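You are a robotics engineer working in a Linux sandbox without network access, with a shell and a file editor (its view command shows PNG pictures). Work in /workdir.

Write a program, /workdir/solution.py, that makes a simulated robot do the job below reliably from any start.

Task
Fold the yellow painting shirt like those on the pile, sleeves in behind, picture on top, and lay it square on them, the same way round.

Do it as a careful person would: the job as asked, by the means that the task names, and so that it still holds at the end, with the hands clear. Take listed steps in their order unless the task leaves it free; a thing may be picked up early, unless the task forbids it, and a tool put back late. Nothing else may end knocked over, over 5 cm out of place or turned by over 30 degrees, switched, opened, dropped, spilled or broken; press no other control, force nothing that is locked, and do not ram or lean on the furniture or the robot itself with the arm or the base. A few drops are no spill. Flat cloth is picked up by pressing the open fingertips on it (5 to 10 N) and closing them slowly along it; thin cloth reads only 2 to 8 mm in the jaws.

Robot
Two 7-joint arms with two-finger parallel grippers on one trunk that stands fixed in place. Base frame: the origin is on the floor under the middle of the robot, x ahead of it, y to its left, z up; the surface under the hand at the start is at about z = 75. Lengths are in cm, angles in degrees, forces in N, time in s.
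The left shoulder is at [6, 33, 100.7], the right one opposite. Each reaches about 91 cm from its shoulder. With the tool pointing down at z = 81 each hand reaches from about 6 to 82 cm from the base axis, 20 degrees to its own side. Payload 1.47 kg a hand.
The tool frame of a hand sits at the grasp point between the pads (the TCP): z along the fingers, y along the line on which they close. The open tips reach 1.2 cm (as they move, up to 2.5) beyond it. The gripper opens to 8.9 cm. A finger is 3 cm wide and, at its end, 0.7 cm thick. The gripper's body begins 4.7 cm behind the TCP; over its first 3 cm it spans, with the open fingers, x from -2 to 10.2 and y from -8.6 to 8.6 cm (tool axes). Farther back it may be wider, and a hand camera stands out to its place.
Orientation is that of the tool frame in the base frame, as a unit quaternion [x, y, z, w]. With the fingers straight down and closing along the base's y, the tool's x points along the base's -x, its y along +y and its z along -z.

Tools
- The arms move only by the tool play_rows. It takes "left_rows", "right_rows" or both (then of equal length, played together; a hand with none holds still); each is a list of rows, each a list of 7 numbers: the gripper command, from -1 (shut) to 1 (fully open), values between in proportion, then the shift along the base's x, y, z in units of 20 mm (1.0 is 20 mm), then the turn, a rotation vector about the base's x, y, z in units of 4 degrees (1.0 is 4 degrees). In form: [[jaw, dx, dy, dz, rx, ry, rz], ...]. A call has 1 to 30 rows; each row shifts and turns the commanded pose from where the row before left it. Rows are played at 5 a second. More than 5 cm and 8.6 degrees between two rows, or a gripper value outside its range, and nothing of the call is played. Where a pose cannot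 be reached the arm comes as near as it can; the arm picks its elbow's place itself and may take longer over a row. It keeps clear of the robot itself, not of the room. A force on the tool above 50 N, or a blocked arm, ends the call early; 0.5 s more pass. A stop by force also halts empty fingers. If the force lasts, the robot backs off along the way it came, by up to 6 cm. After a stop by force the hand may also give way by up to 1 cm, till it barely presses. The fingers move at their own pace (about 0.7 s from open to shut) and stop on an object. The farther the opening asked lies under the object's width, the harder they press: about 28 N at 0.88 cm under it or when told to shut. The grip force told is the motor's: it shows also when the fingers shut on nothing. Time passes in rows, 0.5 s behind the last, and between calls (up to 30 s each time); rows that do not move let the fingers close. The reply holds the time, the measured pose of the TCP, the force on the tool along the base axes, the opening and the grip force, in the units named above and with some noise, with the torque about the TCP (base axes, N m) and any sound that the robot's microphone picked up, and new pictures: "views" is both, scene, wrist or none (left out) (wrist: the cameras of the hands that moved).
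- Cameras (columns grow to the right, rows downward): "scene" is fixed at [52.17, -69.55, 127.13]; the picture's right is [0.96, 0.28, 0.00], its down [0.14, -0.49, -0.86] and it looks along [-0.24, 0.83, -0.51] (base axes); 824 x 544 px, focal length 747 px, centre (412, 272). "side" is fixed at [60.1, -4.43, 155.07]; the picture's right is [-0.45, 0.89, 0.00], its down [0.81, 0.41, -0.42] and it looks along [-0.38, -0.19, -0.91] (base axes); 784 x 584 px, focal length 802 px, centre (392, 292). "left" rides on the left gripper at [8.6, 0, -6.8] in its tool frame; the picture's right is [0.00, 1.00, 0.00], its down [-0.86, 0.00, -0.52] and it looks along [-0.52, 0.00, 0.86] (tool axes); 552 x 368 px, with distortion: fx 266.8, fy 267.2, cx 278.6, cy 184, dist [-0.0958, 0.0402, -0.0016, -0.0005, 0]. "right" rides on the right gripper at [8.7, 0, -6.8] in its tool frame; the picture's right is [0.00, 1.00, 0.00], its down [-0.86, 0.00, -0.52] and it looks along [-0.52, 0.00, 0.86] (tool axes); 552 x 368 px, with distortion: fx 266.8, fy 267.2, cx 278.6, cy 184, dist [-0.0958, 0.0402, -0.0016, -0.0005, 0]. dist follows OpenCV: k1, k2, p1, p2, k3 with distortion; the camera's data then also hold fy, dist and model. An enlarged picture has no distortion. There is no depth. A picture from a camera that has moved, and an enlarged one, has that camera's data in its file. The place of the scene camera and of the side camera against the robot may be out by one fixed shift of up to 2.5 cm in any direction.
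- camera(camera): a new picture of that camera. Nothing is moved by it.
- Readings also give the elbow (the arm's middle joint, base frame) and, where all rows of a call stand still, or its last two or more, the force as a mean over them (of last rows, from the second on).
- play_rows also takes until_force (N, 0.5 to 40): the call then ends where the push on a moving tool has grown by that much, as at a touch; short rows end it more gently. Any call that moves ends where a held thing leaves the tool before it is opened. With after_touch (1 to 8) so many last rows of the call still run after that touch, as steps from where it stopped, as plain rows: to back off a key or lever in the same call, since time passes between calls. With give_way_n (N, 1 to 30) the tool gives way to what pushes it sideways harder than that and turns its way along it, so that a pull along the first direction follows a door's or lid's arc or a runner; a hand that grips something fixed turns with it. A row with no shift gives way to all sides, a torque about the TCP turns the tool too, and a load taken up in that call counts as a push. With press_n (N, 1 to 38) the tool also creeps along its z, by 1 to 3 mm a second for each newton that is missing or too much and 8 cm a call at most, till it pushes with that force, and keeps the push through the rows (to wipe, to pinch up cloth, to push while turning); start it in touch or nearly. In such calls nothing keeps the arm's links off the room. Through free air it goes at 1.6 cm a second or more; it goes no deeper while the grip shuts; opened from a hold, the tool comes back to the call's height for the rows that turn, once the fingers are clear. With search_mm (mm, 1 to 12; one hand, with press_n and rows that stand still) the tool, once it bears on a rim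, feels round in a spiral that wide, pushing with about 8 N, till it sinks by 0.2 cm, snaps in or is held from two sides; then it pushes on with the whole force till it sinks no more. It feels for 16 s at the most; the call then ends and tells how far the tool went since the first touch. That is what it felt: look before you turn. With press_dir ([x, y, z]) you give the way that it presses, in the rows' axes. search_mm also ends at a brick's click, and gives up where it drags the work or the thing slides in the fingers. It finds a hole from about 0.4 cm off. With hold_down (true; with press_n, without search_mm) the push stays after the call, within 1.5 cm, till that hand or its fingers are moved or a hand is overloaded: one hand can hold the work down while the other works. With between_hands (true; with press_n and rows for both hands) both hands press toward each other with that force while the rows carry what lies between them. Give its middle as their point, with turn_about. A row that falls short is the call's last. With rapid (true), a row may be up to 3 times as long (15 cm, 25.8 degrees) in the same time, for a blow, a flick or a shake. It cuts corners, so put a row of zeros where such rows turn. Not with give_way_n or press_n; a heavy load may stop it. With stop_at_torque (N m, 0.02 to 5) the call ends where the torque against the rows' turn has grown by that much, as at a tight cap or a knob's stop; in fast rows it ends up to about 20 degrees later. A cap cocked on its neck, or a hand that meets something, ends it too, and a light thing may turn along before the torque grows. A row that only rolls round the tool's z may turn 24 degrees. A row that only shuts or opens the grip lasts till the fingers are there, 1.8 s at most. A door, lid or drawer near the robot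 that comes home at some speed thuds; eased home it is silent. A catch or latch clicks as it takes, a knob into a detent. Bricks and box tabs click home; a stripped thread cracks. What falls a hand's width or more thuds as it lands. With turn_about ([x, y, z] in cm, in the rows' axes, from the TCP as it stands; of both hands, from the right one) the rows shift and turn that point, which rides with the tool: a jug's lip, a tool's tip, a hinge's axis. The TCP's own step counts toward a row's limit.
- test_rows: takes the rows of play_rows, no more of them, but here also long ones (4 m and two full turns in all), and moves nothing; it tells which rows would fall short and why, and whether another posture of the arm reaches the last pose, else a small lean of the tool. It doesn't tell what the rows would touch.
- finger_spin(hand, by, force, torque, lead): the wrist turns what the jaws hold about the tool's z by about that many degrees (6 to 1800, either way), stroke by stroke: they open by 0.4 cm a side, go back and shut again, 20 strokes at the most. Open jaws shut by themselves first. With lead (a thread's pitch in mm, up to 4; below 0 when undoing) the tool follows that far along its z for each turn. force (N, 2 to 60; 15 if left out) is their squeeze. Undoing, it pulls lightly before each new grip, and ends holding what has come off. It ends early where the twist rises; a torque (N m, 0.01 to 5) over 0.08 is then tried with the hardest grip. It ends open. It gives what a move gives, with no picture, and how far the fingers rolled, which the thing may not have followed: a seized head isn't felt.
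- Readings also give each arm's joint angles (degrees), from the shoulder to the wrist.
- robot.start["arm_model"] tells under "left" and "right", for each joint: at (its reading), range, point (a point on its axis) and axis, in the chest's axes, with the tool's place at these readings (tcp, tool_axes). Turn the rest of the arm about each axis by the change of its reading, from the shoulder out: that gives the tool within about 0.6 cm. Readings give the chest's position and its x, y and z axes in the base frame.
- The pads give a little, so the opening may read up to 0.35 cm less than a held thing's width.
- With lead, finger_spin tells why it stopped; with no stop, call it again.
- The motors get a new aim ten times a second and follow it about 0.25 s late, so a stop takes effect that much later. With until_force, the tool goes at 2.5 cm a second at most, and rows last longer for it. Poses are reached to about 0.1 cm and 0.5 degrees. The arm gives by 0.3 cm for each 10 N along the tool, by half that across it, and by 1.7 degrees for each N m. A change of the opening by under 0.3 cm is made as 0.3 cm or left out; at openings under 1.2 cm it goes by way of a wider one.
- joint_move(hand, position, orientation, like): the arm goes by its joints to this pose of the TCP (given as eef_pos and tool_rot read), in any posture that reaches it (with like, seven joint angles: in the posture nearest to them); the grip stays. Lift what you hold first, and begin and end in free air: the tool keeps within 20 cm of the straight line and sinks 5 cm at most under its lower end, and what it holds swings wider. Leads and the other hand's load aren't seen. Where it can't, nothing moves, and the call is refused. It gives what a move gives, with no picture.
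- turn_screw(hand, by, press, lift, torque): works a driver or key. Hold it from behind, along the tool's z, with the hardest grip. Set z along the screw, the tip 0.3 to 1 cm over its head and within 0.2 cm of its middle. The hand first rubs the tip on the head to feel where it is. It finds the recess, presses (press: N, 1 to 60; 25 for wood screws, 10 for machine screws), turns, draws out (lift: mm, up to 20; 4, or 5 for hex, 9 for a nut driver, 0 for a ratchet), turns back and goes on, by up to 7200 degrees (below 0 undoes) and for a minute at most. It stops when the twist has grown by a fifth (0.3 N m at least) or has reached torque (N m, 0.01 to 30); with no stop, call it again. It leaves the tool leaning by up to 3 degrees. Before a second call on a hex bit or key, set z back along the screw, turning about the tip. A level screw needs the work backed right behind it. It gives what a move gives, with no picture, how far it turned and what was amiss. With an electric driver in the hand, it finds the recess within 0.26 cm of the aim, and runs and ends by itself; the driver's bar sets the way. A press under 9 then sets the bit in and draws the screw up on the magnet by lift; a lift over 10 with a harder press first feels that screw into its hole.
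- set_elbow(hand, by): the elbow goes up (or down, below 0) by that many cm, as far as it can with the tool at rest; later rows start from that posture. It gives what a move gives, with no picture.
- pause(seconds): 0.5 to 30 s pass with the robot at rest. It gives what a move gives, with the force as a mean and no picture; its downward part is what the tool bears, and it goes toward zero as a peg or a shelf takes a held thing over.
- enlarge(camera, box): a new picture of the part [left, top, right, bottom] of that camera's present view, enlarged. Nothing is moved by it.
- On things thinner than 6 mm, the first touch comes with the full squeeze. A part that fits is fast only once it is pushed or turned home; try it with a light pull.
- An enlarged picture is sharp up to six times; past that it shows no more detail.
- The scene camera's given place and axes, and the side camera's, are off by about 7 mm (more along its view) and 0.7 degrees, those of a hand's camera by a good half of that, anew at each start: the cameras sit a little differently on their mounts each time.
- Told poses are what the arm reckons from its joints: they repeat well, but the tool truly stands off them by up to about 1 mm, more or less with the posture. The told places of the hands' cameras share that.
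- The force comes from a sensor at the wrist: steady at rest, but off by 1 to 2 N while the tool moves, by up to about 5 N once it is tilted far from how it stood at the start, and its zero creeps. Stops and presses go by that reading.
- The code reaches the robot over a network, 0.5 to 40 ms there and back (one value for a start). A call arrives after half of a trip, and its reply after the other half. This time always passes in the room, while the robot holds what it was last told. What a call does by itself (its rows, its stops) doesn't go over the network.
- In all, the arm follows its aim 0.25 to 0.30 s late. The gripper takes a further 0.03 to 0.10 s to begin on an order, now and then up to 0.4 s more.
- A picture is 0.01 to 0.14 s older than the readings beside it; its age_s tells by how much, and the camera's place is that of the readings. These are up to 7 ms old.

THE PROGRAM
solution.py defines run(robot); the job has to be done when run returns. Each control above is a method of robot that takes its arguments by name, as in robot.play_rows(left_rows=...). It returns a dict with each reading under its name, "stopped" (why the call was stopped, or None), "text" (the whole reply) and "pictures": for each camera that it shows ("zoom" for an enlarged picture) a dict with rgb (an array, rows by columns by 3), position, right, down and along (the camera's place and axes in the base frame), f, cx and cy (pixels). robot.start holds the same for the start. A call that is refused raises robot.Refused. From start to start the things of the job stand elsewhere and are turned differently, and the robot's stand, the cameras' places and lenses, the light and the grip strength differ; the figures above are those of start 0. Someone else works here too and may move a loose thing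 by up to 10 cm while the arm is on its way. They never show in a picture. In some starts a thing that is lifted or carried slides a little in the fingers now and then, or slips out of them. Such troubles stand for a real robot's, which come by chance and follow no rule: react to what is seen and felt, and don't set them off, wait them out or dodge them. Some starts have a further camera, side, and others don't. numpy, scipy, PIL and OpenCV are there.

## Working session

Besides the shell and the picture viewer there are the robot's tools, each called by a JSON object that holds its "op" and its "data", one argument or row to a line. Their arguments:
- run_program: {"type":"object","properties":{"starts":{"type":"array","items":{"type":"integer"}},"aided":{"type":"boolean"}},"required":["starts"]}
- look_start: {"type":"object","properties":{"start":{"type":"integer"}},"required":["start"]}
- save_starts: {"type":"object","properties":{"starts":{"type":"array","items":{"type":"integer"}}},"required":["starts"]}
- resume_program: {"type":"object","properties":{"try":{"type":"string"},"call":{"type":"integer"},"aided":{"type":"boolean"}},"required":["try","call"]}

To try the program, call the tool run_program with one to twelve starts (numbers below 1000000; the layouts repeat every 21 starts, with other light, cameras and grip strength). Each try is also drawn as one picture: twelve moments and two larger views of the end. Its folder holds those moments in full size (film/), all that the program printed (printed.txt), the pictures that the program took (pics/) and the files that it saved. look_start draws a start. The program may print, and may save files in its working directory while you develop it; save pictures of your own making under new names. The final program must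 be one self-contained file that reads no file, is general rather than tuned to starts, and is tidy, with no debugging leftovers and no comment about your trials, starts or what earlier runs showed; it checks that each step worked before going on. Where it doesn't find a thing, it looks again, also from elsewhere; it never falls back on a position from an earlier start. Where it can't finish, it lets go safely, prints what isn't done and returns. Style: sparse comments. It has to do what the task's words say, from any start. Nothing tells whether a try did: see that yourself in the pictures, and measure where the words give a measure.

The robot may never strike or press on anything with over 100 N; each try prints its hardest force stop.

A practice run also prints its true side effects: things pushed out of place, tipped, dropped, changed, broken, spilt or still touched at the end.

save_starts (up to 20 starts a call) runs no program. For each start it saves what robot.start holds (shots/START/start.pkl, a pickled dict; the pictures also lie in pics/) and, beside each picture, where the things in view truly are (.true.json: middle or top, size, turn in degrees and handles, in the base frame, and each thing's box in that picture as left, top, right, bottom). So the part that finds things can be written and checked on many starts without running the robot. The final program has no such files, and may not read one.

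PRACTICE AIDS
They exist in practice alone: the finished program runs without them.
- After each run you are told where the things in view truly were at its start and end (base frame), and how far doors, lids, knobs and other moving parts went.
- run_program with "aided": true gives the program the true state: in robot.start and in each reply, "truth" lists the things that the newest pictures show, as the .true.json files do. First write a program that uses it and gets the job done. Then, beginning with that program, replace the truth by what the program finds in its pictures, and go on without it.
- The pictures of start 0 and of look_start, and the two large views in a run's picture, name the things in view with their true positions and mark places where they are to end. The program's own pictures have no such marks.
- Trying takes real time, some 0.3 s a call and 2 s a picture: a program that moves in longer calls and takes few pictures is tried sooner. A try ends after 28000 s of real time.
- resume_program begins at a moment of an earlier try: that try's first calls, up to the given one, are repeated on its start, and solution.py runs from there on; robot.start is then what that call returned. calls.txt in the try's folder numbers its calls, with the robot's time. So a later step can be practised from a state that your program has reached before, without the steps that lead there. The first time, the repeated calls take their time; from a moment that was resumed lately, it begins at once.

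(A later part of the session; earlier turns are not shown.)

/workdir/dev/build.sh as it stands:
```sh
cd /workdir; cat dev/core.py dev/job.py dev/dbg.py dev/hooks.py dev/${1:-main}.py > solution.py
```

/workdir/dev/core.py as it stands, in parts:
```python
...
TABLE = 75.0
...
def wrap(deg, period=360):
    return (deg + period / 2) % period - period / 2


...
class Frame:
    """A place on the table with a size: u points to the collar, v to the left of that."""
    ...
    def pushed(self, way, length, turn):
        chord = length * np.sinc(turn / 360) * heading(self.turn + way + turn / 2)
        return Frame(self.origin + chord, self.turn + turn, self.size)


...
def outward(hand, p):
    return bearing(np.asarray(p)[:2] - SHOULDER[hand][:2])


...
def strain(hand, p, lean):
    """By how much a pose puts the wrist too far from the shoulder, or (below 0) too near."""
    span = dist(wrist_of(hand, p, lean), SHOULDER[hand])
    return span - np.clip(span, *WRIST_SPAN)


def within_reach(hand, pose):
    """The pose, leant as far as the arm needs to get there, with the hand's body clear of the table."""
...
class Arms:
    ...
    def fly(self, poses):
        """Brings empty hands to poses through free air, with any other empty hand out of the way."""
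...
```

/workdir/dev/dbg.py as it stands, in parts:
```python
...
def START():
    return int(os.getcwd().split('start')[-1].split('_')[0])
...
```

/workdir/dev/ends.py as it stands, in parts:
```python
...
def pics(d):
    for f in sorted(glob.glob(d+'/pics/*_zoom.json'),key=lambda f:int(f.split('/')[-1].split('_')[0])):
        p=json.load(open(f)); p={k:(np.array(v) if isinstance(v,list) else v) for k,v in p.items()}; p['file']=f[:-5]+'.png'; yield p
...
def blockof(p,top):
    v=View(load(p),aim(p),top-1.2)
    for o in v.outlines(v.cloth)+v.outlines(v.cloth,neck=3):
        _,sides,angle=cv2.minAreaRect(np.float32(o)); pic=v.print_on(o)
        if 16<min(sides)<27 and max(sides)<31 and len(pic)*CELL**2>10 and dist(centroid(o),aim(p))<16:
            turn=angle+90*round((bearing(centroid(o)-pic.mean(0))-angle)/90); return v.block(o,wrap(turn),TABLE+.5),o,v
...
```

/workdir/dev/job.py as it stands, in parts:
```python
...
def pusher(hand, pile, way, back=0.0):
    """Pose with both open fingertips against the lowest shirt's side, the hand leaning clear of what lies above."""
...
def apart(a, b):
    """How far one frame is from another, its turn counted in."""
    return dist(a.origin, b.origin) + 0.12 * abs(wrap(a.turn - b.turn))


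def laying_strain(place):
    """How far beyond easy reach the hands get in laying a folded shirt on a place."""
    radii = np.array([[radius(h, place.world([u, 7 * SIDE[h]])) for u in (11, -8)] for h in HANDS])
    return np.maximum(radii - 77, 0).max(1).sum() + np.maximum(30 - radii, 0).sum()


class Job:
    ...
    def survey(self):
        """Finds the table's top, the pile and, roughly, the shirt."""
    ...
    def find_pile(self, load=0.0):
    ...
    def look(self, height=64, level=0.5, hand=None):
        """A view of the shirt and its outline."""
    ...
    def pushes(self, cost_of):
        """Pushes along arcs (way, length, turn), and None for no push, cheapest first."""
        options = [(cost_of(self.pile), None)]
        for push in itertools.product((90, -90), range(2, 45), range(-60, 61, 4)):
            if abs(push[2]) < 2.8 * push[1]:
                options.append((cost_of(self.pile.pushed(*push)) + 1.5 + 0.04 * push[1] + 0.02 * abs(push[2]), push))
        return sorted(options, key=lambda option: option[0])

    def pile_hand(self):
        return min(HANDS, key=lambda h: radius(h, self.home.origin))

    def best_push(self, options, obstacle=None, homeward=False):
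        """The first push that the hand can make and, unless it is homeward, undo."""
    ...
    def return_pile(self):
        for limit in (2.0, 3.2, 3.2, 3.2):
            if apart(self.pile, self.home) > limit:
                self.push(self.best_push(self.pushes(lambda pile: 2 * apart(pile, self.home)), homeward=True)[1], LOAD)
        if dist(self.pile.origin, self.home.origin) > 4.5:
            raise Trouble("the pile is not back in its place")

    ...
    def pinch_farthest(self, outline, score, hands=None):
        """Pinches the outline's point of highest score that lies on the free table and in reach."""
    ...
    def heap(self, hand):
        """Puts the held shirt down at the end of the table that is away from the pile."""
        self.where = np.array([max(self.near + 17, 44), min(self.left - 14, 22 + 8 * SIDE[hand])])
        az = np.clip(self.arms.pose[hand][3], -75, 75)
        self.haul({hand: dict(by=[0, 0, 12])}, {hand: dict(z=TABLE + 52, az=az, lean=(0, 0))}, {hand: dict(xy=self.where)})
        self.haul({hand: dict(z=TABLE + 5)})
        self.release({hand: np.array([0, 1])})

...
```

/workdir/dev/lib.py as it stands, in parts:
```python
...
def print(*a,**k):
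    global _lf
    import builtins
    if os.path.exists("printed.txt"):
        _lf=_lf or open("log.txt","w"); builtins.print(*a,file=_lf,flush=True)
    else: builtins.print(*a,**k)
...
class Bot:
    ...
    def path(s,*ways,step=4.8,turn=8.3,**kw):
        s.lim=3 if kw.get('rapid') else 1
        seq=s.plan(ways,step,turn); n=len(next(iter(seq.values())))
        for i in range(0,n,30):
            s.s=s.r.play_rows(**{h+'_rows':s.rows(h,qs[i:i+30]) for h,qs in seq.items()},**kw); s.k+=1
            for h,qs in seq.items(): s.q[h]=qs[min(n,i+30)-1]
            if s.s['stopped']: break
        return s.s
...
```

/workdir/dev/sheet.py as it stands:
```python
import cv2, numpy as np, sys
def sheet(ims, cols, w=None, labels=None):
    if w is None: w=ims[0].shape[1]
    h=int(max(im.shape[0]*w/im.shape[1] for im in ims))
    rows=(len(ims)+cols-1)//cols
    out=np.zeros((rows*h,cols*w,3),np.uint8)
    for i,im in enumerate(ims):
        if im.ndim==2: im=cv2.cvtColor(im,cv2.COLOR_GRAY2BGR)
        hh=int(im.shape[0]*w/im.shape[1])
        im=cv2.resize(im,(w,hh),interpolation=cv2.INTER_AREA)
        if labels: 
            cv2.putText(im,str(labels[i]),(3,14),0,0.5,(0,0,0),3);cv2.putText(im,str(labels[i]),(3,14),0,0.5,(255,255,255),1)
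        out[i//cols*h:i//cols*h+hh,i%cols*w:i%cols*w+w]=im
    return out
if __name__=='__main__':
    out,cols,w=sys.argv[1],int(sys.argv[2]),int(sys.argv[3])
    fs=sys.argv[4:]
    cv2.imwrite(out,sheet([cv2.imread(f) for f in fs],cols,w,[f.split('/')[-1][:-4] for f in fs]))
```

View /workdir/pics/a.png

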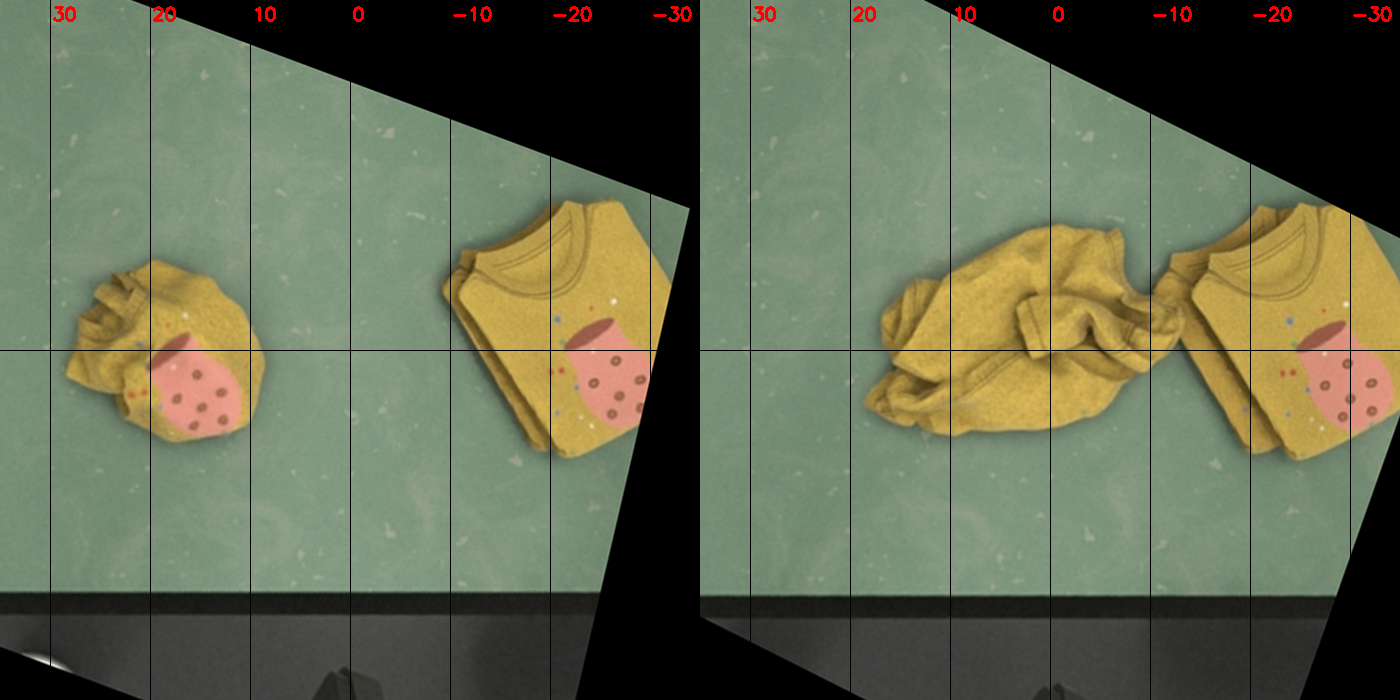

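```bash
cd /workdir; cat > dev/t6.py <<'E'
import sys; sys.path.insert(0,'/workdir/dev')
from ends import *
P={int(p['file'].split('/')[-1][:3]):p for p in pics('/workdir/runs/055_start105')}
for n in (13,288,300,325,346,647,664,671,678,680):
    b=blockof(P[n],79.2)
    if b: print(n,b[0].origin,round(b[0].turn),b[0].size)
E
python3 dev/t6.py; awk '$1>=242 && $1<=257 {printf "%s:%s:%s ", $1, $2, substr($4,1,4)} END {print ""}' runs/055_start105/calls.txt; grep -h "STOP" runs/05[0-4]_*/log.txt | grep -v -E "feel_height|until|grew|grown" | sed 's/|.*STOP/ STOP/' | cut -c1-170 | awk '{$1="";$3="";$4=""; print}' | sed 's/[0-9.]\+/N/g' | sort | uniq -c | sort -rn | head
```

```text
13 [ 35.  -58.1] -5 [22.  18.1]
288 [ 35.  -58.3] -5 [22.  18.1]
300 [ 34.5 -42.7] 10 [21.9 18.1]
325 [ 33.2 -42.2] 12 [24.4 20. ]
346 [ 34.4 -42.7] 10 [21.8 18.1]
647 [ 34.4 -42.7] 10 [21.9 18.1]
664 [ 34.3 -43.3] 9 [23.6 20.5]
671 [ 34.9 -54.5] 0 [23.8 20.4]
678 [ 34.1 -59.5] -9 [23.7 20.9]
680 [ 34.  -59.5] -9 [23.6 20.7]
242:555.3:enla 243:557.3:play 244:557.3:enla 245:559.7:play 246:561.5:play 247:563.0:play 248:566.7:join 249:567.4:play 250:568.4:play 251:572.5:play 252:575.9:play 253:577.3:play 254:579.6:play 255:579.6:enla 256:581.2:play 257:581.2:enla 
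      2  push   STOP stopped in row N (right hand): the force on the tool changed by as much as was asked; the
      1  haul   STOP stopped in row N (left hand): the held thing left the tool; the commanded pose is now the
```

```bash
cd /workdir; cat > dev/t7.py <<'E'
import sys; sys.path.insert(0,'/workdir/dev')
from neck import *
j=Job.__new__(Job); j.table=np.array([(20,-75),(85,-75),(85,21),(20,21.)]); j.home=Frame((35,-58.1),-5,(22,18.1))
for pile in (Frame((34.3,-43.3),9,(22,18.1)),Frame((34.9,-54.5),0,(22,18.1))):
    j.pile=pile
    c,push=j.best_push(j.pushes(lambda p:2*apart(p,j.home)),homeward=True); print(c,push, 'rows',int(push[1]/1.8)+1+5)
    way,length,turn=push
    for s in np.linspace(0,1,5):
        q=pusher('right',pile.pushed(way,length*s,turn*s),way); pose=within_reach('right',np.r_[q['p'],q['az'],q['lean'],q['w']]); print('  ',pose,round(strain('right',q['p'],q['lean']),1), round(q['az']-outward('right',q['p'])))
E
python3 dev/t7.py; grep -h -A7 ">> push" runs/05[1-4]_start{21,42,0,63}/log.txt 2>/dev/null | cut -c1-200 | head -20; ls -d runs/*_start{0,21,42} | tail -8
```

```text
3.1670918290284886 (-90, 15, -12) rows 14
   [ 32.7 -33.4  75.3  99.   -1.3 -29.5   8.9] -2.1 100
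   [ 33.7 -37.   74.9  96.   -5.5 -12.9   8.9] -2.9 104
   [ 34.6 -40.7  74.8  93.   -4.1 -12.7   8.9] -1.9 108
   [ 35.2 -44.5  74.5  90.   -1.9 -13.3   8.9] -0.5 111
   [ 35.6 -48.2  74.4  87.   -0.7 -14.    8.9] 0.0 114
2.906942060616747 (-90, 4, -4) rows 8
   [ 34.9 -44.5  74.2  90.   -0.9  -6.6   8.9] -0.1 112
   [ 35.1 -45.5  74.5  89.   -1.2 -13.6   8.9] -0.3 112
   [ 35.2 -46.5  74.4  88.   -0.5 -14.    8.9] 0.0 113
   [ 35.3 -47.5  74.4  87.   -0.7 -14.    8.9] 0.0 113
   [ 35.5 -48.5  74.4  86.   -1.  -14.    8.9] 0.0 114
runs/007_start0
runs/008_start0
runs/021_start0
runs/048_start21
runs/049_start42
runs/050_start21
```

```bash
cd /workdir; cat > dev/m8.py <<'E'

@guarded
def run(robot):
    global LOAD
    LOAD = 0.0
    j = Job(robot); j.survey()
    for k in range(2):
        options = j.pushes(lambda pile: 0.6 * laying_strain(pile))
        j.push(j.best_push(options)[1])
        hand = j.pile_hand(); out = outward(hand, j.pile.origin)
        j.arms.fly({hand: dict(p=np.r_[j.pile.origin, TABLE + 12], az=out + wrap(j.pile.turn - out, 180), lean=(0, 0), w=7)})
        j.find_pile()
        j.return_pile()
E
sh dev/build.sh m8
```

```text
(no output)
```

{"op": "run_program", "data": {
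  "starts": [105,21],
  "aided": true
}}

```text
start 105: the program ran to its end; ended at 179 s after 111 calls; force stops 1, the hardest at 50 N; side effects: smock pile was pushed out of place; picture: runs/057_start105/film.png
truly, at the start (base frame, cm): yellow painting shirt middle [46.1, -20.8, 77.6], its own corners (two of the hem, then the upper outer ends) [[47.7, -21.8, 75.1], [45.5, -15.5, 75.1], [44.0, -11.5, 75.5], [51.2, -29.3, 75.1]], the middle of its top edge [48.2, -9.5, 75.1], 24% lying open; folded painting shirt middle [36.0, -58.2, 78.1], turned -95.0 degrees; folded painting shirt middle [37.0, -58.3, 76.0], turned -98.0 degrees
truly, at the end (base frame, cm): yellow painting shirt middle [51.5, -8.2, 77.0], its own corners (two of the hem, then the upper outer ends) [[53.5, -8.5, 75.1], [48.1, -3.9, 75.1], [45.2, -1.1, 75.9], [59.8, -15.8, 75.1]], the middle of its top edge [48.4, 3.2, 75.2], 24% lying open
EXC Trouble('the pile is not back in its place')

start 21: the program ran to its end; ended at 146 s after 86 calls; force stops 0; side effects: none; picture: runs/057_start21/film.png
truly, at the start (base frame, cm): yellow painting shirt middle [46.1, -20.8, 77.6], its own corners (two of the hem, then the upper outer ends) [[47.7, -21.8, 75.1], [45.5, -15.5, 75.1], [44.0, -11.5, 75.5], [51.2, -29.3, 75.1]], the middle of its top edge [48.2, -9.5, 75.1], 24% lying open; folded painting shirt middle [36.0, -58.2, 78.1], turned -95.0 degrees
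truly, at the end (base frame, cm): yellow painting shirt middle [35.9, -41.9, 77.0], its own corners (two of the hem, then the upper outer ends) [[37.6, -41.0, 75.1], [31.1, -38.8, 75.1], [27.5, -37.6, 76.1], [45.9, -47.1, 75.1]], the middle of its top edge [29.1, -32.5, 75.2], 24% lying open; folded painting shirt middle [35.6, -60.1, 78.1], turned -96.0 degrees; folded painting shirt middle [36.8, -60.3, 76.0], turned -96.0 degrees
```

```bash
cd /workdir; grep -E "^#.*push|^>> push|^<< find|STOP|^!!" runs/057_start105/log.txt | sed 's/R=[0-9]* //' | cut -c1-230 | head -70
```

```text
#8 feel_height t=13.4(+4.3,12r) |r [ 35.3 -58.4  81.2] e=3.7 F[-0.3  0.4  2.4] w=1.52 J[33,2,-73,145,4,34,-3] STOP stopped in row 10 (right hand): the force on the tool passed its limit at 50 N (the readin
>> push call 11 ((90,37,-24))
#13 push t=20.6(+1.2,2r) |r [ 33.8 -71.9  85.9] e=0.0 F[ 0.2  0.7 -0.3] w=8.85 J[-5,32,-61,110,36,72,12] 
#14 push t=24.7(+4.1,10r) |r [ 33.8 -71.9  76.8] e=0.1 F[-0.2  0.  -0.3] w=8.85 J[-10,41,-53,112,45,63,6] 
#15 push t=30.5(+5.8,26r) |r [ 38.9 -35.2  76.8] e=0.1 F[-0.1  0.  -0.3] w=8.85 J[90,10,-93,158,57,28,63] 
#16 push t=31.9(+1.4,4r) |r [ 38.9 -35.1  90.9] e=0.1 F[-0.2  0.   0.3] w=8.85 J[114,41,-130,150,49,68,72] 
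<< find_pile False F([ 45.5 -23. ],-29,[22.2 18.3]) []
<< find_pile False F([ 45.5 -23. ],-29,[22.2 18.3]) []
>> push call 34 ((-90,37,24),0.00)
#37 push t=60.3(+1.8,2r) |r [ 52.2 -11.   85.8] e=0.1 F[-0.1  0.4 -0.1] w=8.85 J[13,25,18,103,-16,67,-24] 
#38 push t=64.8(+4.5,9r) |r [ 52.3 -10.9  77.3] e=0.5 F[ 0.2 -0.2  2.4] w=8.89 J[13,33,18,105,-21,57,-19] STOP stopped in row 9 (right hand): the force on the tool changed by as much as was asked; the 
#39 push t=70.5(+5.7,26r) |r [ 36.  -44.7  76.9] e=0.2 F[-0.1 -1.2  5.8] w=8.97 J[-18,-2,-1,160,-37,23,-69] 
#40 push t=71.9(+1.4,4r) |r [ 35.9 -44.6  90.6] e=0.4 F[-0.5  0.2 -0.5] w=8.85 J[-11,-27,-2,154,-19,52,-87] 
<< find_pile True F([ 34.5 -60.3],-2,[22.2 18.3]) [([35.7, -60.4, 78.1], -4.0), ([36.6, -60.4, 76.0], -3.0)]
>> push call 42 ((90,39,-28))
#44 push t=78.5(+1.8,2r) |r [ 33.9 -74.   85.8] e=0.1 F[ 0.   0.  -0.1] w=8.85 J[-54,21,-6,107,11,64,28] 
#45 push t=82.6(+4.1,10r) |r [ 33.9 -74.   76.8] e=0.1 F[-0.3  0.4 -0.2] w=8.85 J[-56,30,-3,110,12,53,26] 
#46 push t=88.6(+6.0,27r) |r [ 38.5 -35.   76.8] e=0.1 F[-0.1 -0.1 -0.5] w=8.85 J[-24,-2,19,160,43,20,76] 
#47 push t=90.0(+1.4,4r) |r [ 38.4 -35.1  90.6] e=0.2 F[-0.2  0.3 -1.1] w=8.85 J[-30,-29,19,155,28,53,90] 
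<< find_pile False F([ 45.5 -23.3],-30,[22.2 18.3]) []
<< find_pile False F([ 45.5 -23.3],-30,[22.2 18.3]) []
>> push call 63 ((-90,37,28),0.00)
#66 push t=114.0(+1.7,2r) |r [ 52.5 -11.4  85.8] e=0.1 F[ 0.   0.1 -0.3] w=8.89 J[17,24,12,102,-13,67,-24] 
#67 push t=118.2(+4.2,10r) |r [ 52.6 -11.4  77.9] e=1.1 F[0.1 0.6 3. ] w=8.93 J[18,32,11,105,-16,57,-22] STOP stopped in row 10 (right hand): the force on the tool changed by as much as was asked; the
#68 push t=119.6(+1.4,4r) |r [ 52.5 -11.5  91.8] e=0.2 F[-0.3  0.1 -0.7] w=8.89 J[17,20,13,98,-12,75,-26] 
<< find_pile False F([ 45.5 -23.3],-30,[22.2 18.3]) []
>> push call 75 ((-90,37,28),0.00)
#78 push t=131.0(+1.8,2r) |r [ 52.5 -11.5  85.8] e=0.1 F[-0.2  0.  -0.4] w=8.89 J[16,24,13,102,-14,67,-24] 
#79 push t=135.2(+4.2,10r) |r [ 52.6 -11.4  77.8] e=1.0 F[0.  0.8 2.7] w=8.93 J[17,32,12,105,-16,57,-22] STOP stopped in row 10 (right hand): the force on the tool changed by as much as was asked; the
#80 push t=136.6(+1.4,4r) |r [ 52.4 -11.6  91.7] e=0.3 F[ 0.2  0.  -0.8] w=8.89 J[16,20,14,98,-12,75,-26] 
<< find_pile False F([ 45.5 -23.3],-30,[22.2 18.3]) []
>> push call 87 ((-90,37,28),0.00)
#90 push t=149.6(+1.8,2r) |r [ 52.5 -11.5  85.9] e=0.1 F[ 0.4  0.4 -0.3] w=8.89 J[16,24,14,102,-14,67,-24] 
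#91 push t=153.8(+4.2,10r) |r [ 52.6 -11.4  77.9] e=1.1 F[0.1 0.2 2.9] w=8.93 J[17,32,12,105,-16,57,-21] STOP stopped in row 10 (right hand): the force on the tool changed by as much as was asked; the
#92 push t=155.1(+1.3,4r) |r [ 52.5 -11.6  91.8] e=0.2 F[-0.1  0.2 -0.6] w=8.89 J[16,20,14,98,-12,75,-25] 
<< find_pile False F([ 45.5 -23.3],-30,[22.2 18.3]) []
>> push call 99 ((-90,37,28),0.00)
#102 push t=167.6(+1.7,2r) |r [ 52.5 -11.5  85.8] e=0.1 F[ 0.   0.4 -0.2] w=8.89 J[16,24,14,102,-14,67,-24] 
#103 push t=171.9(+4.3,9r) |r [ 52.6 -11.4  77.8] e=1.0 F[ 0.1 -0.1  2.2] w=8.93 J[16,32,13,105,-16,57,-21] STOP stopped in row 9 (right hand): the force on the tool changed by as much as was asked; the 
#104 push t=173.2(+1.3,4r) |r [ 52.5 -11.5  91.7] e=0.2 F[-0.4 -0.3 -0.9] w=8.89 J[15,20,14,98,-12,75,-25] 
<< find_pile False F([ 45.5 -23.3],-30,[22.2 18.3]) []
!! TROUBLE return_pile the pile is not back in its place
```

View /workdir/runs/057_start105/film.png

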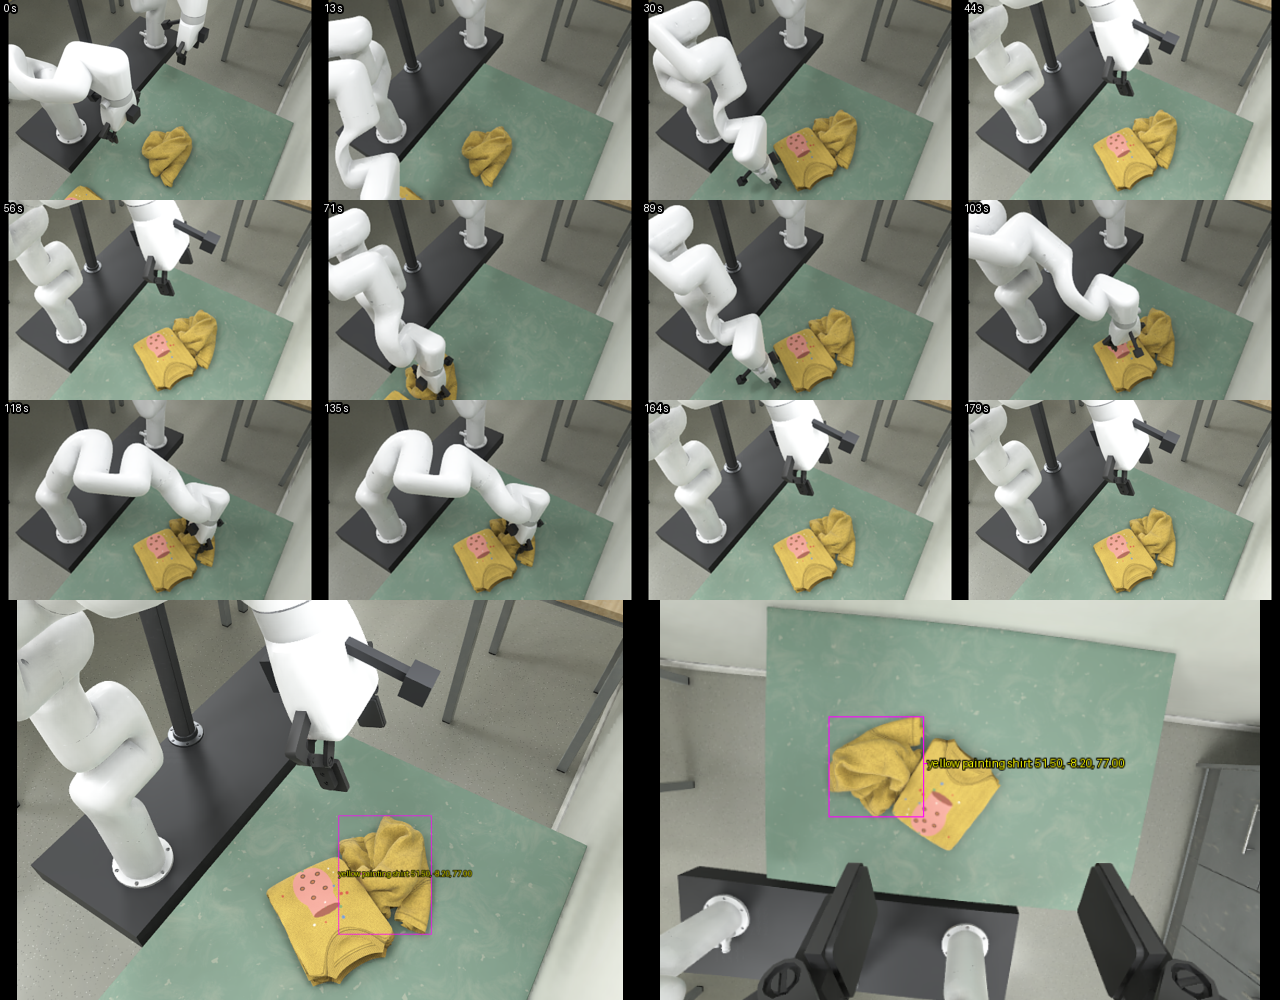

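```bash
cd /workdir; cat > solution.py <<'E'
def run(robot):
    print(robot.start.get("stopped"))
    print(robot.start["text"][:1500])
E
grep -h "^#.*feel_height" runs/057_start21/log.txt runs/051_*/log.txt | grep STOP | sed 's/R=[0-9]* //' | cut -c1-200 | head -14
```

```text
#8 feel_height t=13.3(+3.7,11r) |r [ 36.2 -58.2  81.6] e=4.2 F[ 0.   0.  -0.1] w=1.51 J[53,-20,-94,143,-32,40,23] STOP stopped in row 8 (right hand): the force on the tool changed by as much as was as
#8 feel_height t=11.5(+3.7,12r) |r [ 37.2 -42.4  81.6] e=4.2 F[-0.2  0.2  0.8] w=1.45 J[28,-16,-48,157,-21,35,15] STOP stopped in row 9 (right hand): the force on the tool changed by as much as was as
#8 feel_height t=11.8(+3.5,11r) |r [69.2 -5.1 81.6] e=4.2 F[0.1 0.1 0. ] w=1.5 J[24,54,-1,61,0,64,0] STOP stopped in row 8 (right hand): the force on the tool changed by as much as was asked; the 
#224 feel_height t=505.0(+3.4,12r) |r [62.9 -5.8 82.7] e=5.3 F[0.2 0.6 2.3] w=1.5 J[10,41,20,84,-16,57,9] STOP stopped in row 8 (right hand): the force on the tool changed by as much as was asked; the
#233 feel_height t=525.1(+3.6,12r) |r [62.9 -5.7 81.6] e=4.2 F[-0.1 -0.1 -0.1] w=1.5 J[14,42,16,84,-13,56,8] STOP stopped in row 9 (right hand): the force on the tool changed by as much as was asked; 
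#246 feel_height t=553.5(+3.6,12r) |r [62.9 -5.8 81.6] e=4.2 F[-0.1 -0.1 -0.1] w=1.5 J[14,42,16,84,-13,56,7] STOP stopped in row 9 (right hand): the force on the tool changed by as much as was asked; 
#417 feel_height t=934.2(+3.4,12r) |r [61.8 -5.7 82.6] e=5.2 F[ 0.3 -0.3  2.8] w=1.5 J[10,40,21,87,-16,56,9] STOP stopped in row 8 (right hand): the force on the tool changed by as much as was asked; 
#426 feel_height t=954.3(+3.7,12r) |r [61.7 -5.6 81.7] e=4.2 F[ 0.1 -0.3  0.1] w=1.5 J[13,40,17,88,-13,54,8] STOP stopped in row 9 (right hand): the force on the tool changed by as much as was asked; 
#439 feel_height t=980.7(+3.8,12r) |r [61.6 -5.5 81.6] e=4.1 F[-0.3 -0.6  0.7] w=1.5 J[14,40,16,88,-13,55,8] STOP stopped in row 9 (right hand): the force on the tool changed by as much as was asked; 
#8 feel_height t=14.0(+3.7,12r) |r [ 46.9 -56.6  81.7] e=4.2 F[-0.2  0.1 -0.3] w=1.45 J[-41,14,11,127,-4,40,2] STOP stopped in row 9 (right hand): the force on the tool changed by as much as was asked
#8 feel_height t=11.7(+3.7,12r) |r [ 59.1 -49.2  81.6] e=4.2 F[-0.5  0.2  0.6] w=1.52 J[16,33,-37,106,26,50,-17] STOP stopped in row 9 (right hand): the force on the tool changed by as much as was ask
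#8 feel_height t=13.5(+3.8,11r) |r [ 48.5 -54.7  81.6] e=4.1 F[-0.5  0.4  1. ] w=1.52 J[25,24,-53,125,28,44,-20] STOP stopped in row 8 (right hand): the force on the tool changed by as much as was ask
#192 feel_height t=420.4(+3.4,12r) |r [ 44.1 -36.3  82.6] e=5.1 F[ 0.  -0.4  2.2] w=1.47 J[36,-3,-41,146,-3,37,2] STOP stopped in row 8 (right hand): the force on the tool changed by as much as was as
#201 feel_height t=442.6(+3.6,11r) |r [ 44.1 -36.2  81.6] e=4.2 F[0.1 0.1 0.2] w=1.63 J[38,-1,-43,146,-2,34,2] STOP stopped in row 8 (right hand): the force on the tool changed by as much as was asked
```

{"op": "resume_program", "data": {
  "try": "runs/055_start105",
  "call": 8
}}

```text
start 105: the program ran to its end; ended at 13 s after 0 calls; force stops 0; side effects: smock pile is still touched; picture: runs/058_start105/film.png
truly, at the start (base frame, cm): yellow painting shirt middle [46.1, -20.8, 77.6], its own corners (two of the hem, then the upper outer ends) [[47.7, -21.8, 75.1], [45.5, -15.5, 75.1], [44.0, -11.5, 75.5], [51.2, -29.3, 75.1]], the middle of its top edge [48.2, -9.5, 75.1], 24% lying open; folded painting shirt middle [36.0, -58.2, 78.1], turned -95.0 degrees; folded painting shirt middle [37.0, -58.3, 76.0], turned -98.0 degrees
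truly, at the end (base frame, cm): yellow painting shirt middle [46.1, -20.8, 77.6], its own corners (two of the hem, then the upper outer ends) [[47.7, -21.8, 75.1], [45.5, -15.5, 75.1], [44.0, -11.5, 75.5], [51.2, -29.3, 75.1]], the middle of its top edge [48.2, -9.5, 75.1], 24% lying open; folded painting shirt middle [36.0, -58.2, 78.1], turned -95.0 degrees; folded painting shirt middle [37.0, -58.3, 76.0], turned -98.0 degrees
stopped in row 8 (right hand): the force on the tool changed by as much as was asked; the commanded pose now lies on the row's line, as far along as the tool got
clock: 12.7
left_eef_pos: [37.95, 44.89, 111.47]
left_tool_rot: [0.985, 0.174, -0.001, 0.001]
left_force: [-0.1, 0.1, -0.1]
left_ft_torque: [-0.01, -0.01, 0.0]
left_gripper_width: 8.89
left_gripper_force: 0.1
left_joint angles: [-7.3, -26.1, -9.7, 117.2, -4.2, 88.6, 4.0]
left_elbow: [-2.3, 32.78, 129.3]
right_eef_pos: [35.06, -58.17, 81.65]
right_tool_rot: [0.937, -0.35, 0.003, 0.001]
right_force: [-0.2, 0.0, -0.1]
right_ft_torque: [-0.02, -0.03, 0.0]
right_gripper_width: 1.52
right_gripper_force: 0.1
right_joint angles: [29.5, -2.4, -70.7, 146.1, -3.9, 34.4, 2.9]
right_elbow: [8.9, -37.11, 130.0]
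right joints allow a turn about the tool's z of: [170.0, -220.0]
chest position: [-0.01, 0.0, 100.7]
chest axes: [[1.0, 0.0, 0.0001], [0.0, 1.0, 0.0], [-0.0001, 0.0, 1.0]]
stopped in row 8 (right hand): the force on the tool changed by as much as was asked; the commanded pose now lies on the row's line, as far along as the tool got
```

{"op": "resume_program", "data": {
  "try": "runs/057_start105",
  "call": 8
}}

```text
start 105: the program ran to its end; ended at 13 s after 0 calls; force stops 1, the hardest at 50 N; side effects: smock pile is still touched; picture: runs/059_start105/film.png
truly, at the start (base frame, cm): yellow painting shirt middle [46.1, -20.8, 77.6], its own corners (two of the hem, then the upper outer ends) [[47.7, -21.8, 75.1], [45.5, -15.5, 75.1], [44.0, -11.5, 75.5], [51.2, -29.3, 75.1]], the middle of its top edge [48.2, -9.5, 75.1], 24% lying open; folded painting shirt middle [36.0, -58.2, 78.1], turned -95.0 degrees; folded painting shirt middle [37.0, -58.3, 76.0], turned -98.0 degrees
truly, at the end (base frame, cm): yellow painting shirt middle [46.1, -20.8, 77.6], its own corners (two of the hem, then the upper outer ends) [[47.7, -21.8, 75.1], [45.5, -15.5, 75.1], [44.0, -11.5, 75.5], [51.2, -29.3, 75.1]], the middle of its top edge [48.2, -9.5, 75.1], 24% lying open; folded painting shirt middle [36.1, -58.2, 77.8], turned -95.0 degrees; folded painting shirt middle [37.1, -58.4, 76.0], turned -98.0 degrees
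stopped in row 10 (right hand): the force on the tool passed its limit at 50 N (the readings are from after the stop); the commanded pose is now the measured one
clock: 13.4
left_eef_pos: [37.91, 44.99, 111.43]
left_tool_rot: [0.985, 0.172, -0.001, -0.002]
left_force: [0.2, -0.1, -0.1]
left_ft_torque: [0.02, 0.03, 0.0]
left_gripper_width: 8.89
left_gripper_force: 0.1
left_joint angles: [-7.3, -26.1, -9.7, 117.2, -4.5, 88.6, 3.9]
left_elbow: [-2.3, 32.78, 129.3]
right_eef_pos: [35.28, -58.4, 81.15]
right_tool_rot: [0.937, -0.349, 0.0, 0.0]
right_force: [-0.3, 0.4, 2.4]
right_ft_torque: [-0.12, 0.01, -0.03]
right_gripper_width: 1.52
right_gripper_force: 0.1
right_joint angles: [32.7, 2.5, -73.3, 145.4, 4.3, 34.0, -3.2]
right_elbow: [11.1, -35.71, 129.9]
right joints allow a turn about the tool's z of: [220.0, -170.0]
chest position: [-0.01, 0.01, 100.7]
chest axes: [[1.0, -0.0001, 0.0], [0.0001, 1.0, -0.0002], [0.0, 0.0002, 1.0]]
stops so far: 1, the hardest at 50 N
stopped in row 10 (right hand): the force on the tool passed its limit at 50 N (the readings are from after the stop); the commanded pose is now the measured one
```

```bash
cd /workdir; head -12 runs/057_start105/log.txt | cut -c1-260; grep -h "50 N\|its limit" runs/*/log.txt | sed 's/R=[0-9]* //' | cut -c1-210 | tail -20
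```

```text
>> survey call 0 ()
#1 fly t=3.1(+3.1,12r) R=1 |l [ 50.5  28.6 133.5] e=0.0 F[ 0.1 -0.2 -0.3] w=8.89 J[4,-6,1,67,1,97,0] |r [ 50.5 -28.6 133.5] e=0.1 F[-0.2 -0.1  0.5] w=8.89 J[26,-6,-17,67,-3,98,2] 
>> measure_pile call 3 ([ 35.5 -58.9])
#4 park t=5.1(+2.0,5r) R=4 |l [ 37.9  45.  111.5] e=0.1 F[ 0.2 -0.5  0.1] w=8.89 J[-7,-26,-10,117,-4,89,4] 
#5 fly t=7.7(+2.6,6r) R=5 |r [ 31.4 -55.2 111.5] e=0.1 F[-0.1  0.5 -0.1] w=8.89 J[3,-52,-26,135,-30,75,27] 
LOOK v01_Pstart call 6 corners=[[35.8,-15.2,75.5],[38.5,-27.4,78.1],[54.2,-31.6,75.7],[51.5,-10.7,75.8]] top_z=82.3 own_corners=[[47.7,-21.8,75.1],[45.5,-15.5,75.1],[44.0,-11.5,75.5],[51.2,-29.3,75.1]] lies_open=0.24 neck=[48.2,-9.5,75.1]
>> feel_height call 6 ([ 35.  -58.2])
#7 fly t=9.1(+1.4,4r) R=6 |r [ 35.  -58.2  88.5] e=0.1 F[ 0.  -0.1  0.2] w=1.52 J[19,-19,-58,141,-21,51,16] 
#8 feel_height t=13.4(+4.3,12r) R=9 |r [ 35.3 -58.4  81.2] e=3.7 F[-0.3  0.4  2.4] w=1.52 J[33,2,-73,145,4,34,-3] STOP stopped in row 10 (right hand): the force on the tool passed its limit at 50 N (the readin
#9 feel_height t=14.4(+1.0,2r) R=10 |r [ 35.1 -58.4  89.3] e=0.2 F[-0.1  0.  -0.3] w=1.52 J[20,-20,-59,140,-22,52,17] 
<< feel_height 78.8 None [([36.0, -58.2, 78.1], -5.0), ([37.0, -58.3, 76.0], -8.0)]
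#10 fly t=16.5(+2.1,4r) R=11 |r [ 30.8 -54.5 111.4] e=0.1 F[ 0.1  0.6 -0.2] w=8.85 J[3,-54,-25,136,-30,76,28] 
#89 haul t=183.7(+2.6,15r) |l [ 26.3 -18.7 110.2] e=22.4 F[-4.6  1.   2.5] w=0.37 J[60,11,11,83,-7,80,13] |r [ 35.  -27.1 109.9] e=22.3 F[-1.2  3.   0.8] w=0.43 J[14,-20,-6,114,4,103,19] STOP stopped in row 11 
#248 fly t=521.3(+2.0,11r) |r [ 45.6 -21.6 103.8] e=26.1 F[ 0.5  0.5 -1.4] w=7.12 J[7,-20,10,127,-1,65,-50] STOP stopped in row 7 (right hand): the force on the tool passed its limit at 50 N (the reading
#200 fly t=432.9(+1.0,4r) |r [ 45.2 -37.8  93.1] e=21.0 F[ 2.  -2.3 -1. ] w=6.93 J[-116,28,115,134,-29,64,2] STOP stopped in row 3 (left hand): the force on the tool passed its limit at 50 N (the readings
#8 feel_height t=13.4(+4.3,12r) |r [ 35.3 -58.4  81.2] e=3.7 F[-0.3  0.4  2.4] w=1.52 J[33,2,-73,145,4,34,-3] STOP stopped in row 10 (right hand): the force on the tool passed its limit at 50 N (the readin
```

```bash
cd /workdir; cp dev/job.py dev/job_v6.py; cp dev/core.py dev/core_v6.py; cat > dev/m8.py <<'E'

_move = Arms.move
def move(self, *ways, **o):
    if GENTLE and len(ways) > 3 and sys._getframe(1).f_code.co_name == 'push': o['until_force'] = 15
    return _move(self, *ways, **o)
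Arms.move = move

@guarded
def run(robot):
    global LOAD, GENTLE
    LOAD = 0.0; GENTLE = START() % 2
    j = Job(robot); j.survey()
    j.heap(j.pinch_farthest(j.look()[1], lambda p: p[:, 1]))
    for k in range(4):
        goal = Frame((34.3 + 0.5 * (k - 1), -43.0), 9)
        j.push(j.best_push(j.pushes(lambda pile: 4 * apart(pile, goal)))[1])
        hand = j.pile_hand(); out = outward(hand, j.pile.origin)
        j.arms.fly({hand: dict(p=np.r_[j.pile.origin, TABLE + 12], az=out + wrap(j.pile.turn - out, 180), lean=(0, 0), w=7)})
        j.find_pile()
        j.return_pile()
E
sh dev/build.sh m8
```

```text
(no output)
```

{"op": "run_program", "data": {
  "starts": [0,21,42,105],
  "aided": true
}}

```text
start 0: the program ran to its end; ended at 164 s after 89 calls; force stops 0; side effects: none; picture: runs/060_start0/film.png
truly, at the start (base frame, cm): yellow painting shirt middle [46.1, -20.8, 77.6], its own corners (two of the hem, then the upper outer ends) [[47.7, -21.8, 75.1], [45.5, -15.5, 75.1], [44.0, -11.5, 75.5], [51.2, -29.3, 75.1]], the middle of its top edge [48.2, -9.5, 75.1], 24% lying open; folded painting shirt middle [36.0, -58.2, 78.1], turned -95.0 degrees; folded painting shirt middle [37.0, -58.3, 76.0], turned -98.0 degrees
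truly, at the end (base frame, cm): yellow painting shirt middle [45.7, 7.5, 78.1], its own corners (two of the hem, then the upper outer ends) [[45.4, 4.5, 75.8], [41.4, 9.0, 75.2], [40.7, 12.8, 77.3], [43.1, 14.0, 78.8]], the middle of its top edge [44.4, 13.6, 82.9], 16% lying open; folded painting shirt middle [37.1, -58.2, 78.1], turned -105.0 degrees; folded painting shirt middle [37.1, -58.8, 76.0], turned -107.0 degrees

start 21: the program ran to its end; ended at 251 s after 111 calls; force stops 0; side effects: none; picture: runs/060_start21/film.png
truly, at the start (base frame, cm): yellow painting shirt middle [46.1, -20.8, 77.6], its own corners (two of the hem, then the upper outer ends) [[47.7, -21.8, 75.1], [45.5, -15.5, 75.1], [44.0, -11.5, 75.5], [51.2, -29.3, 75.1]], the middle of its top edge [48.2, -9.5, 75.1], 24% lying open; folded painting shirt middle [36.0, -58.2, 78.1], turned -95.0 degrees
truly, at the end (base frame, cm): yellow painting shirt middle [45.6, 7.5, 78.0], its own corners (two of the hem, then the upper outer ends) [[50.5, 7.8, 75.1], [43.7, 6.2, 75.3], [38.4, 14.0, 76.0], [42.5, 12.8, 75.1]], the middle of its top edge [44.3, 9.2, 81.3], 17% lying open; folded painting shirt middle [33.9, -58.1, 78.1], turned -96.0 degrees; folded painting shirt middle [34.4, -58.4, 76.0], turned -97.0 degrees

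start 42: the program ran to its end; ended at 207 s after 111 calls; force stops 3, the hardest at 50 N; side effects: none; picture: runs/060_start42/film.png
truly, at the start (base frame, cm): yellow painting shirt middle [46.1, -20.8, 77.6], its own corners (two of the hem, then the upper outer ends) [[47.7, -21.8, 75.1], [45.5, -15.5, 75.1], [44.0, -11.5, 75.5], [51.2, -29.3, 75.1]], the middle of its top edge [48.2, -9.5, 75.1], 24% lying open
truly, at the end (base frame, cm): yellow painting shirt middle [44.6, 10.2, 77.7], its own corners (two of the hem, then the upper outer ends) [[45.8, 6.8, 75.1], [40.2, 9.4, 75.2], [39.3, 14.0, 76.3], [46.1, 15.1, 75.1]], the middle of its top edge [40.9, 19.5, 75.3], 21% lying open; folded painting shirt middle [34.4, -59.3, 78.1], turned -94.0 degrees; folded painting shirt middle [34.4, -59.1, 76.0], turned -97.0 degrees

start 105: the program ran to its end; ended at 234 s after 101 calls; force stops 0; side effects: none; picture: runs/060_start105/film.png
truly, at the start (base frame, cm): yellow painting shirt middle [46.1, -20.8, 77.6], its own corners (two of the hem, then the upper outer ends) [[47.7, -21.8, 75.1], [45.5, -15.5, 75.1], [44.0, -11.5, 75.5], [51.2, -29.3, 75.1]], the middle of its top edge [48.2, -9.5, 75.1], 24% lying open; folded painting shirt middle [36.0, -58.2, 78.1], turned -95.0 degrees; folded painting shirt middle [37.0, -58.3, 76.0], turned -98.0 degrees
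truly, at the end (base frame, cm): yellow painting shirt middle [44.4, 9.6, 77.6], its own corners (two of the hem, then the upper outer ends) [[46.2, 7.6, 75.1], [42.4, 11.7, 75.2], [36.7, 7.7, 75.1], [50.4, 14.5, 75.3]], the middle of its top edge [44.6, 12.2, 82.8], 21% lying open; folded painting shirt middle [33.7, -58.0, 78.1], turned -98.0 degrees; folded painting shirt middle [34.6, -58.7, 76.0], turned -98.0 degrees
```

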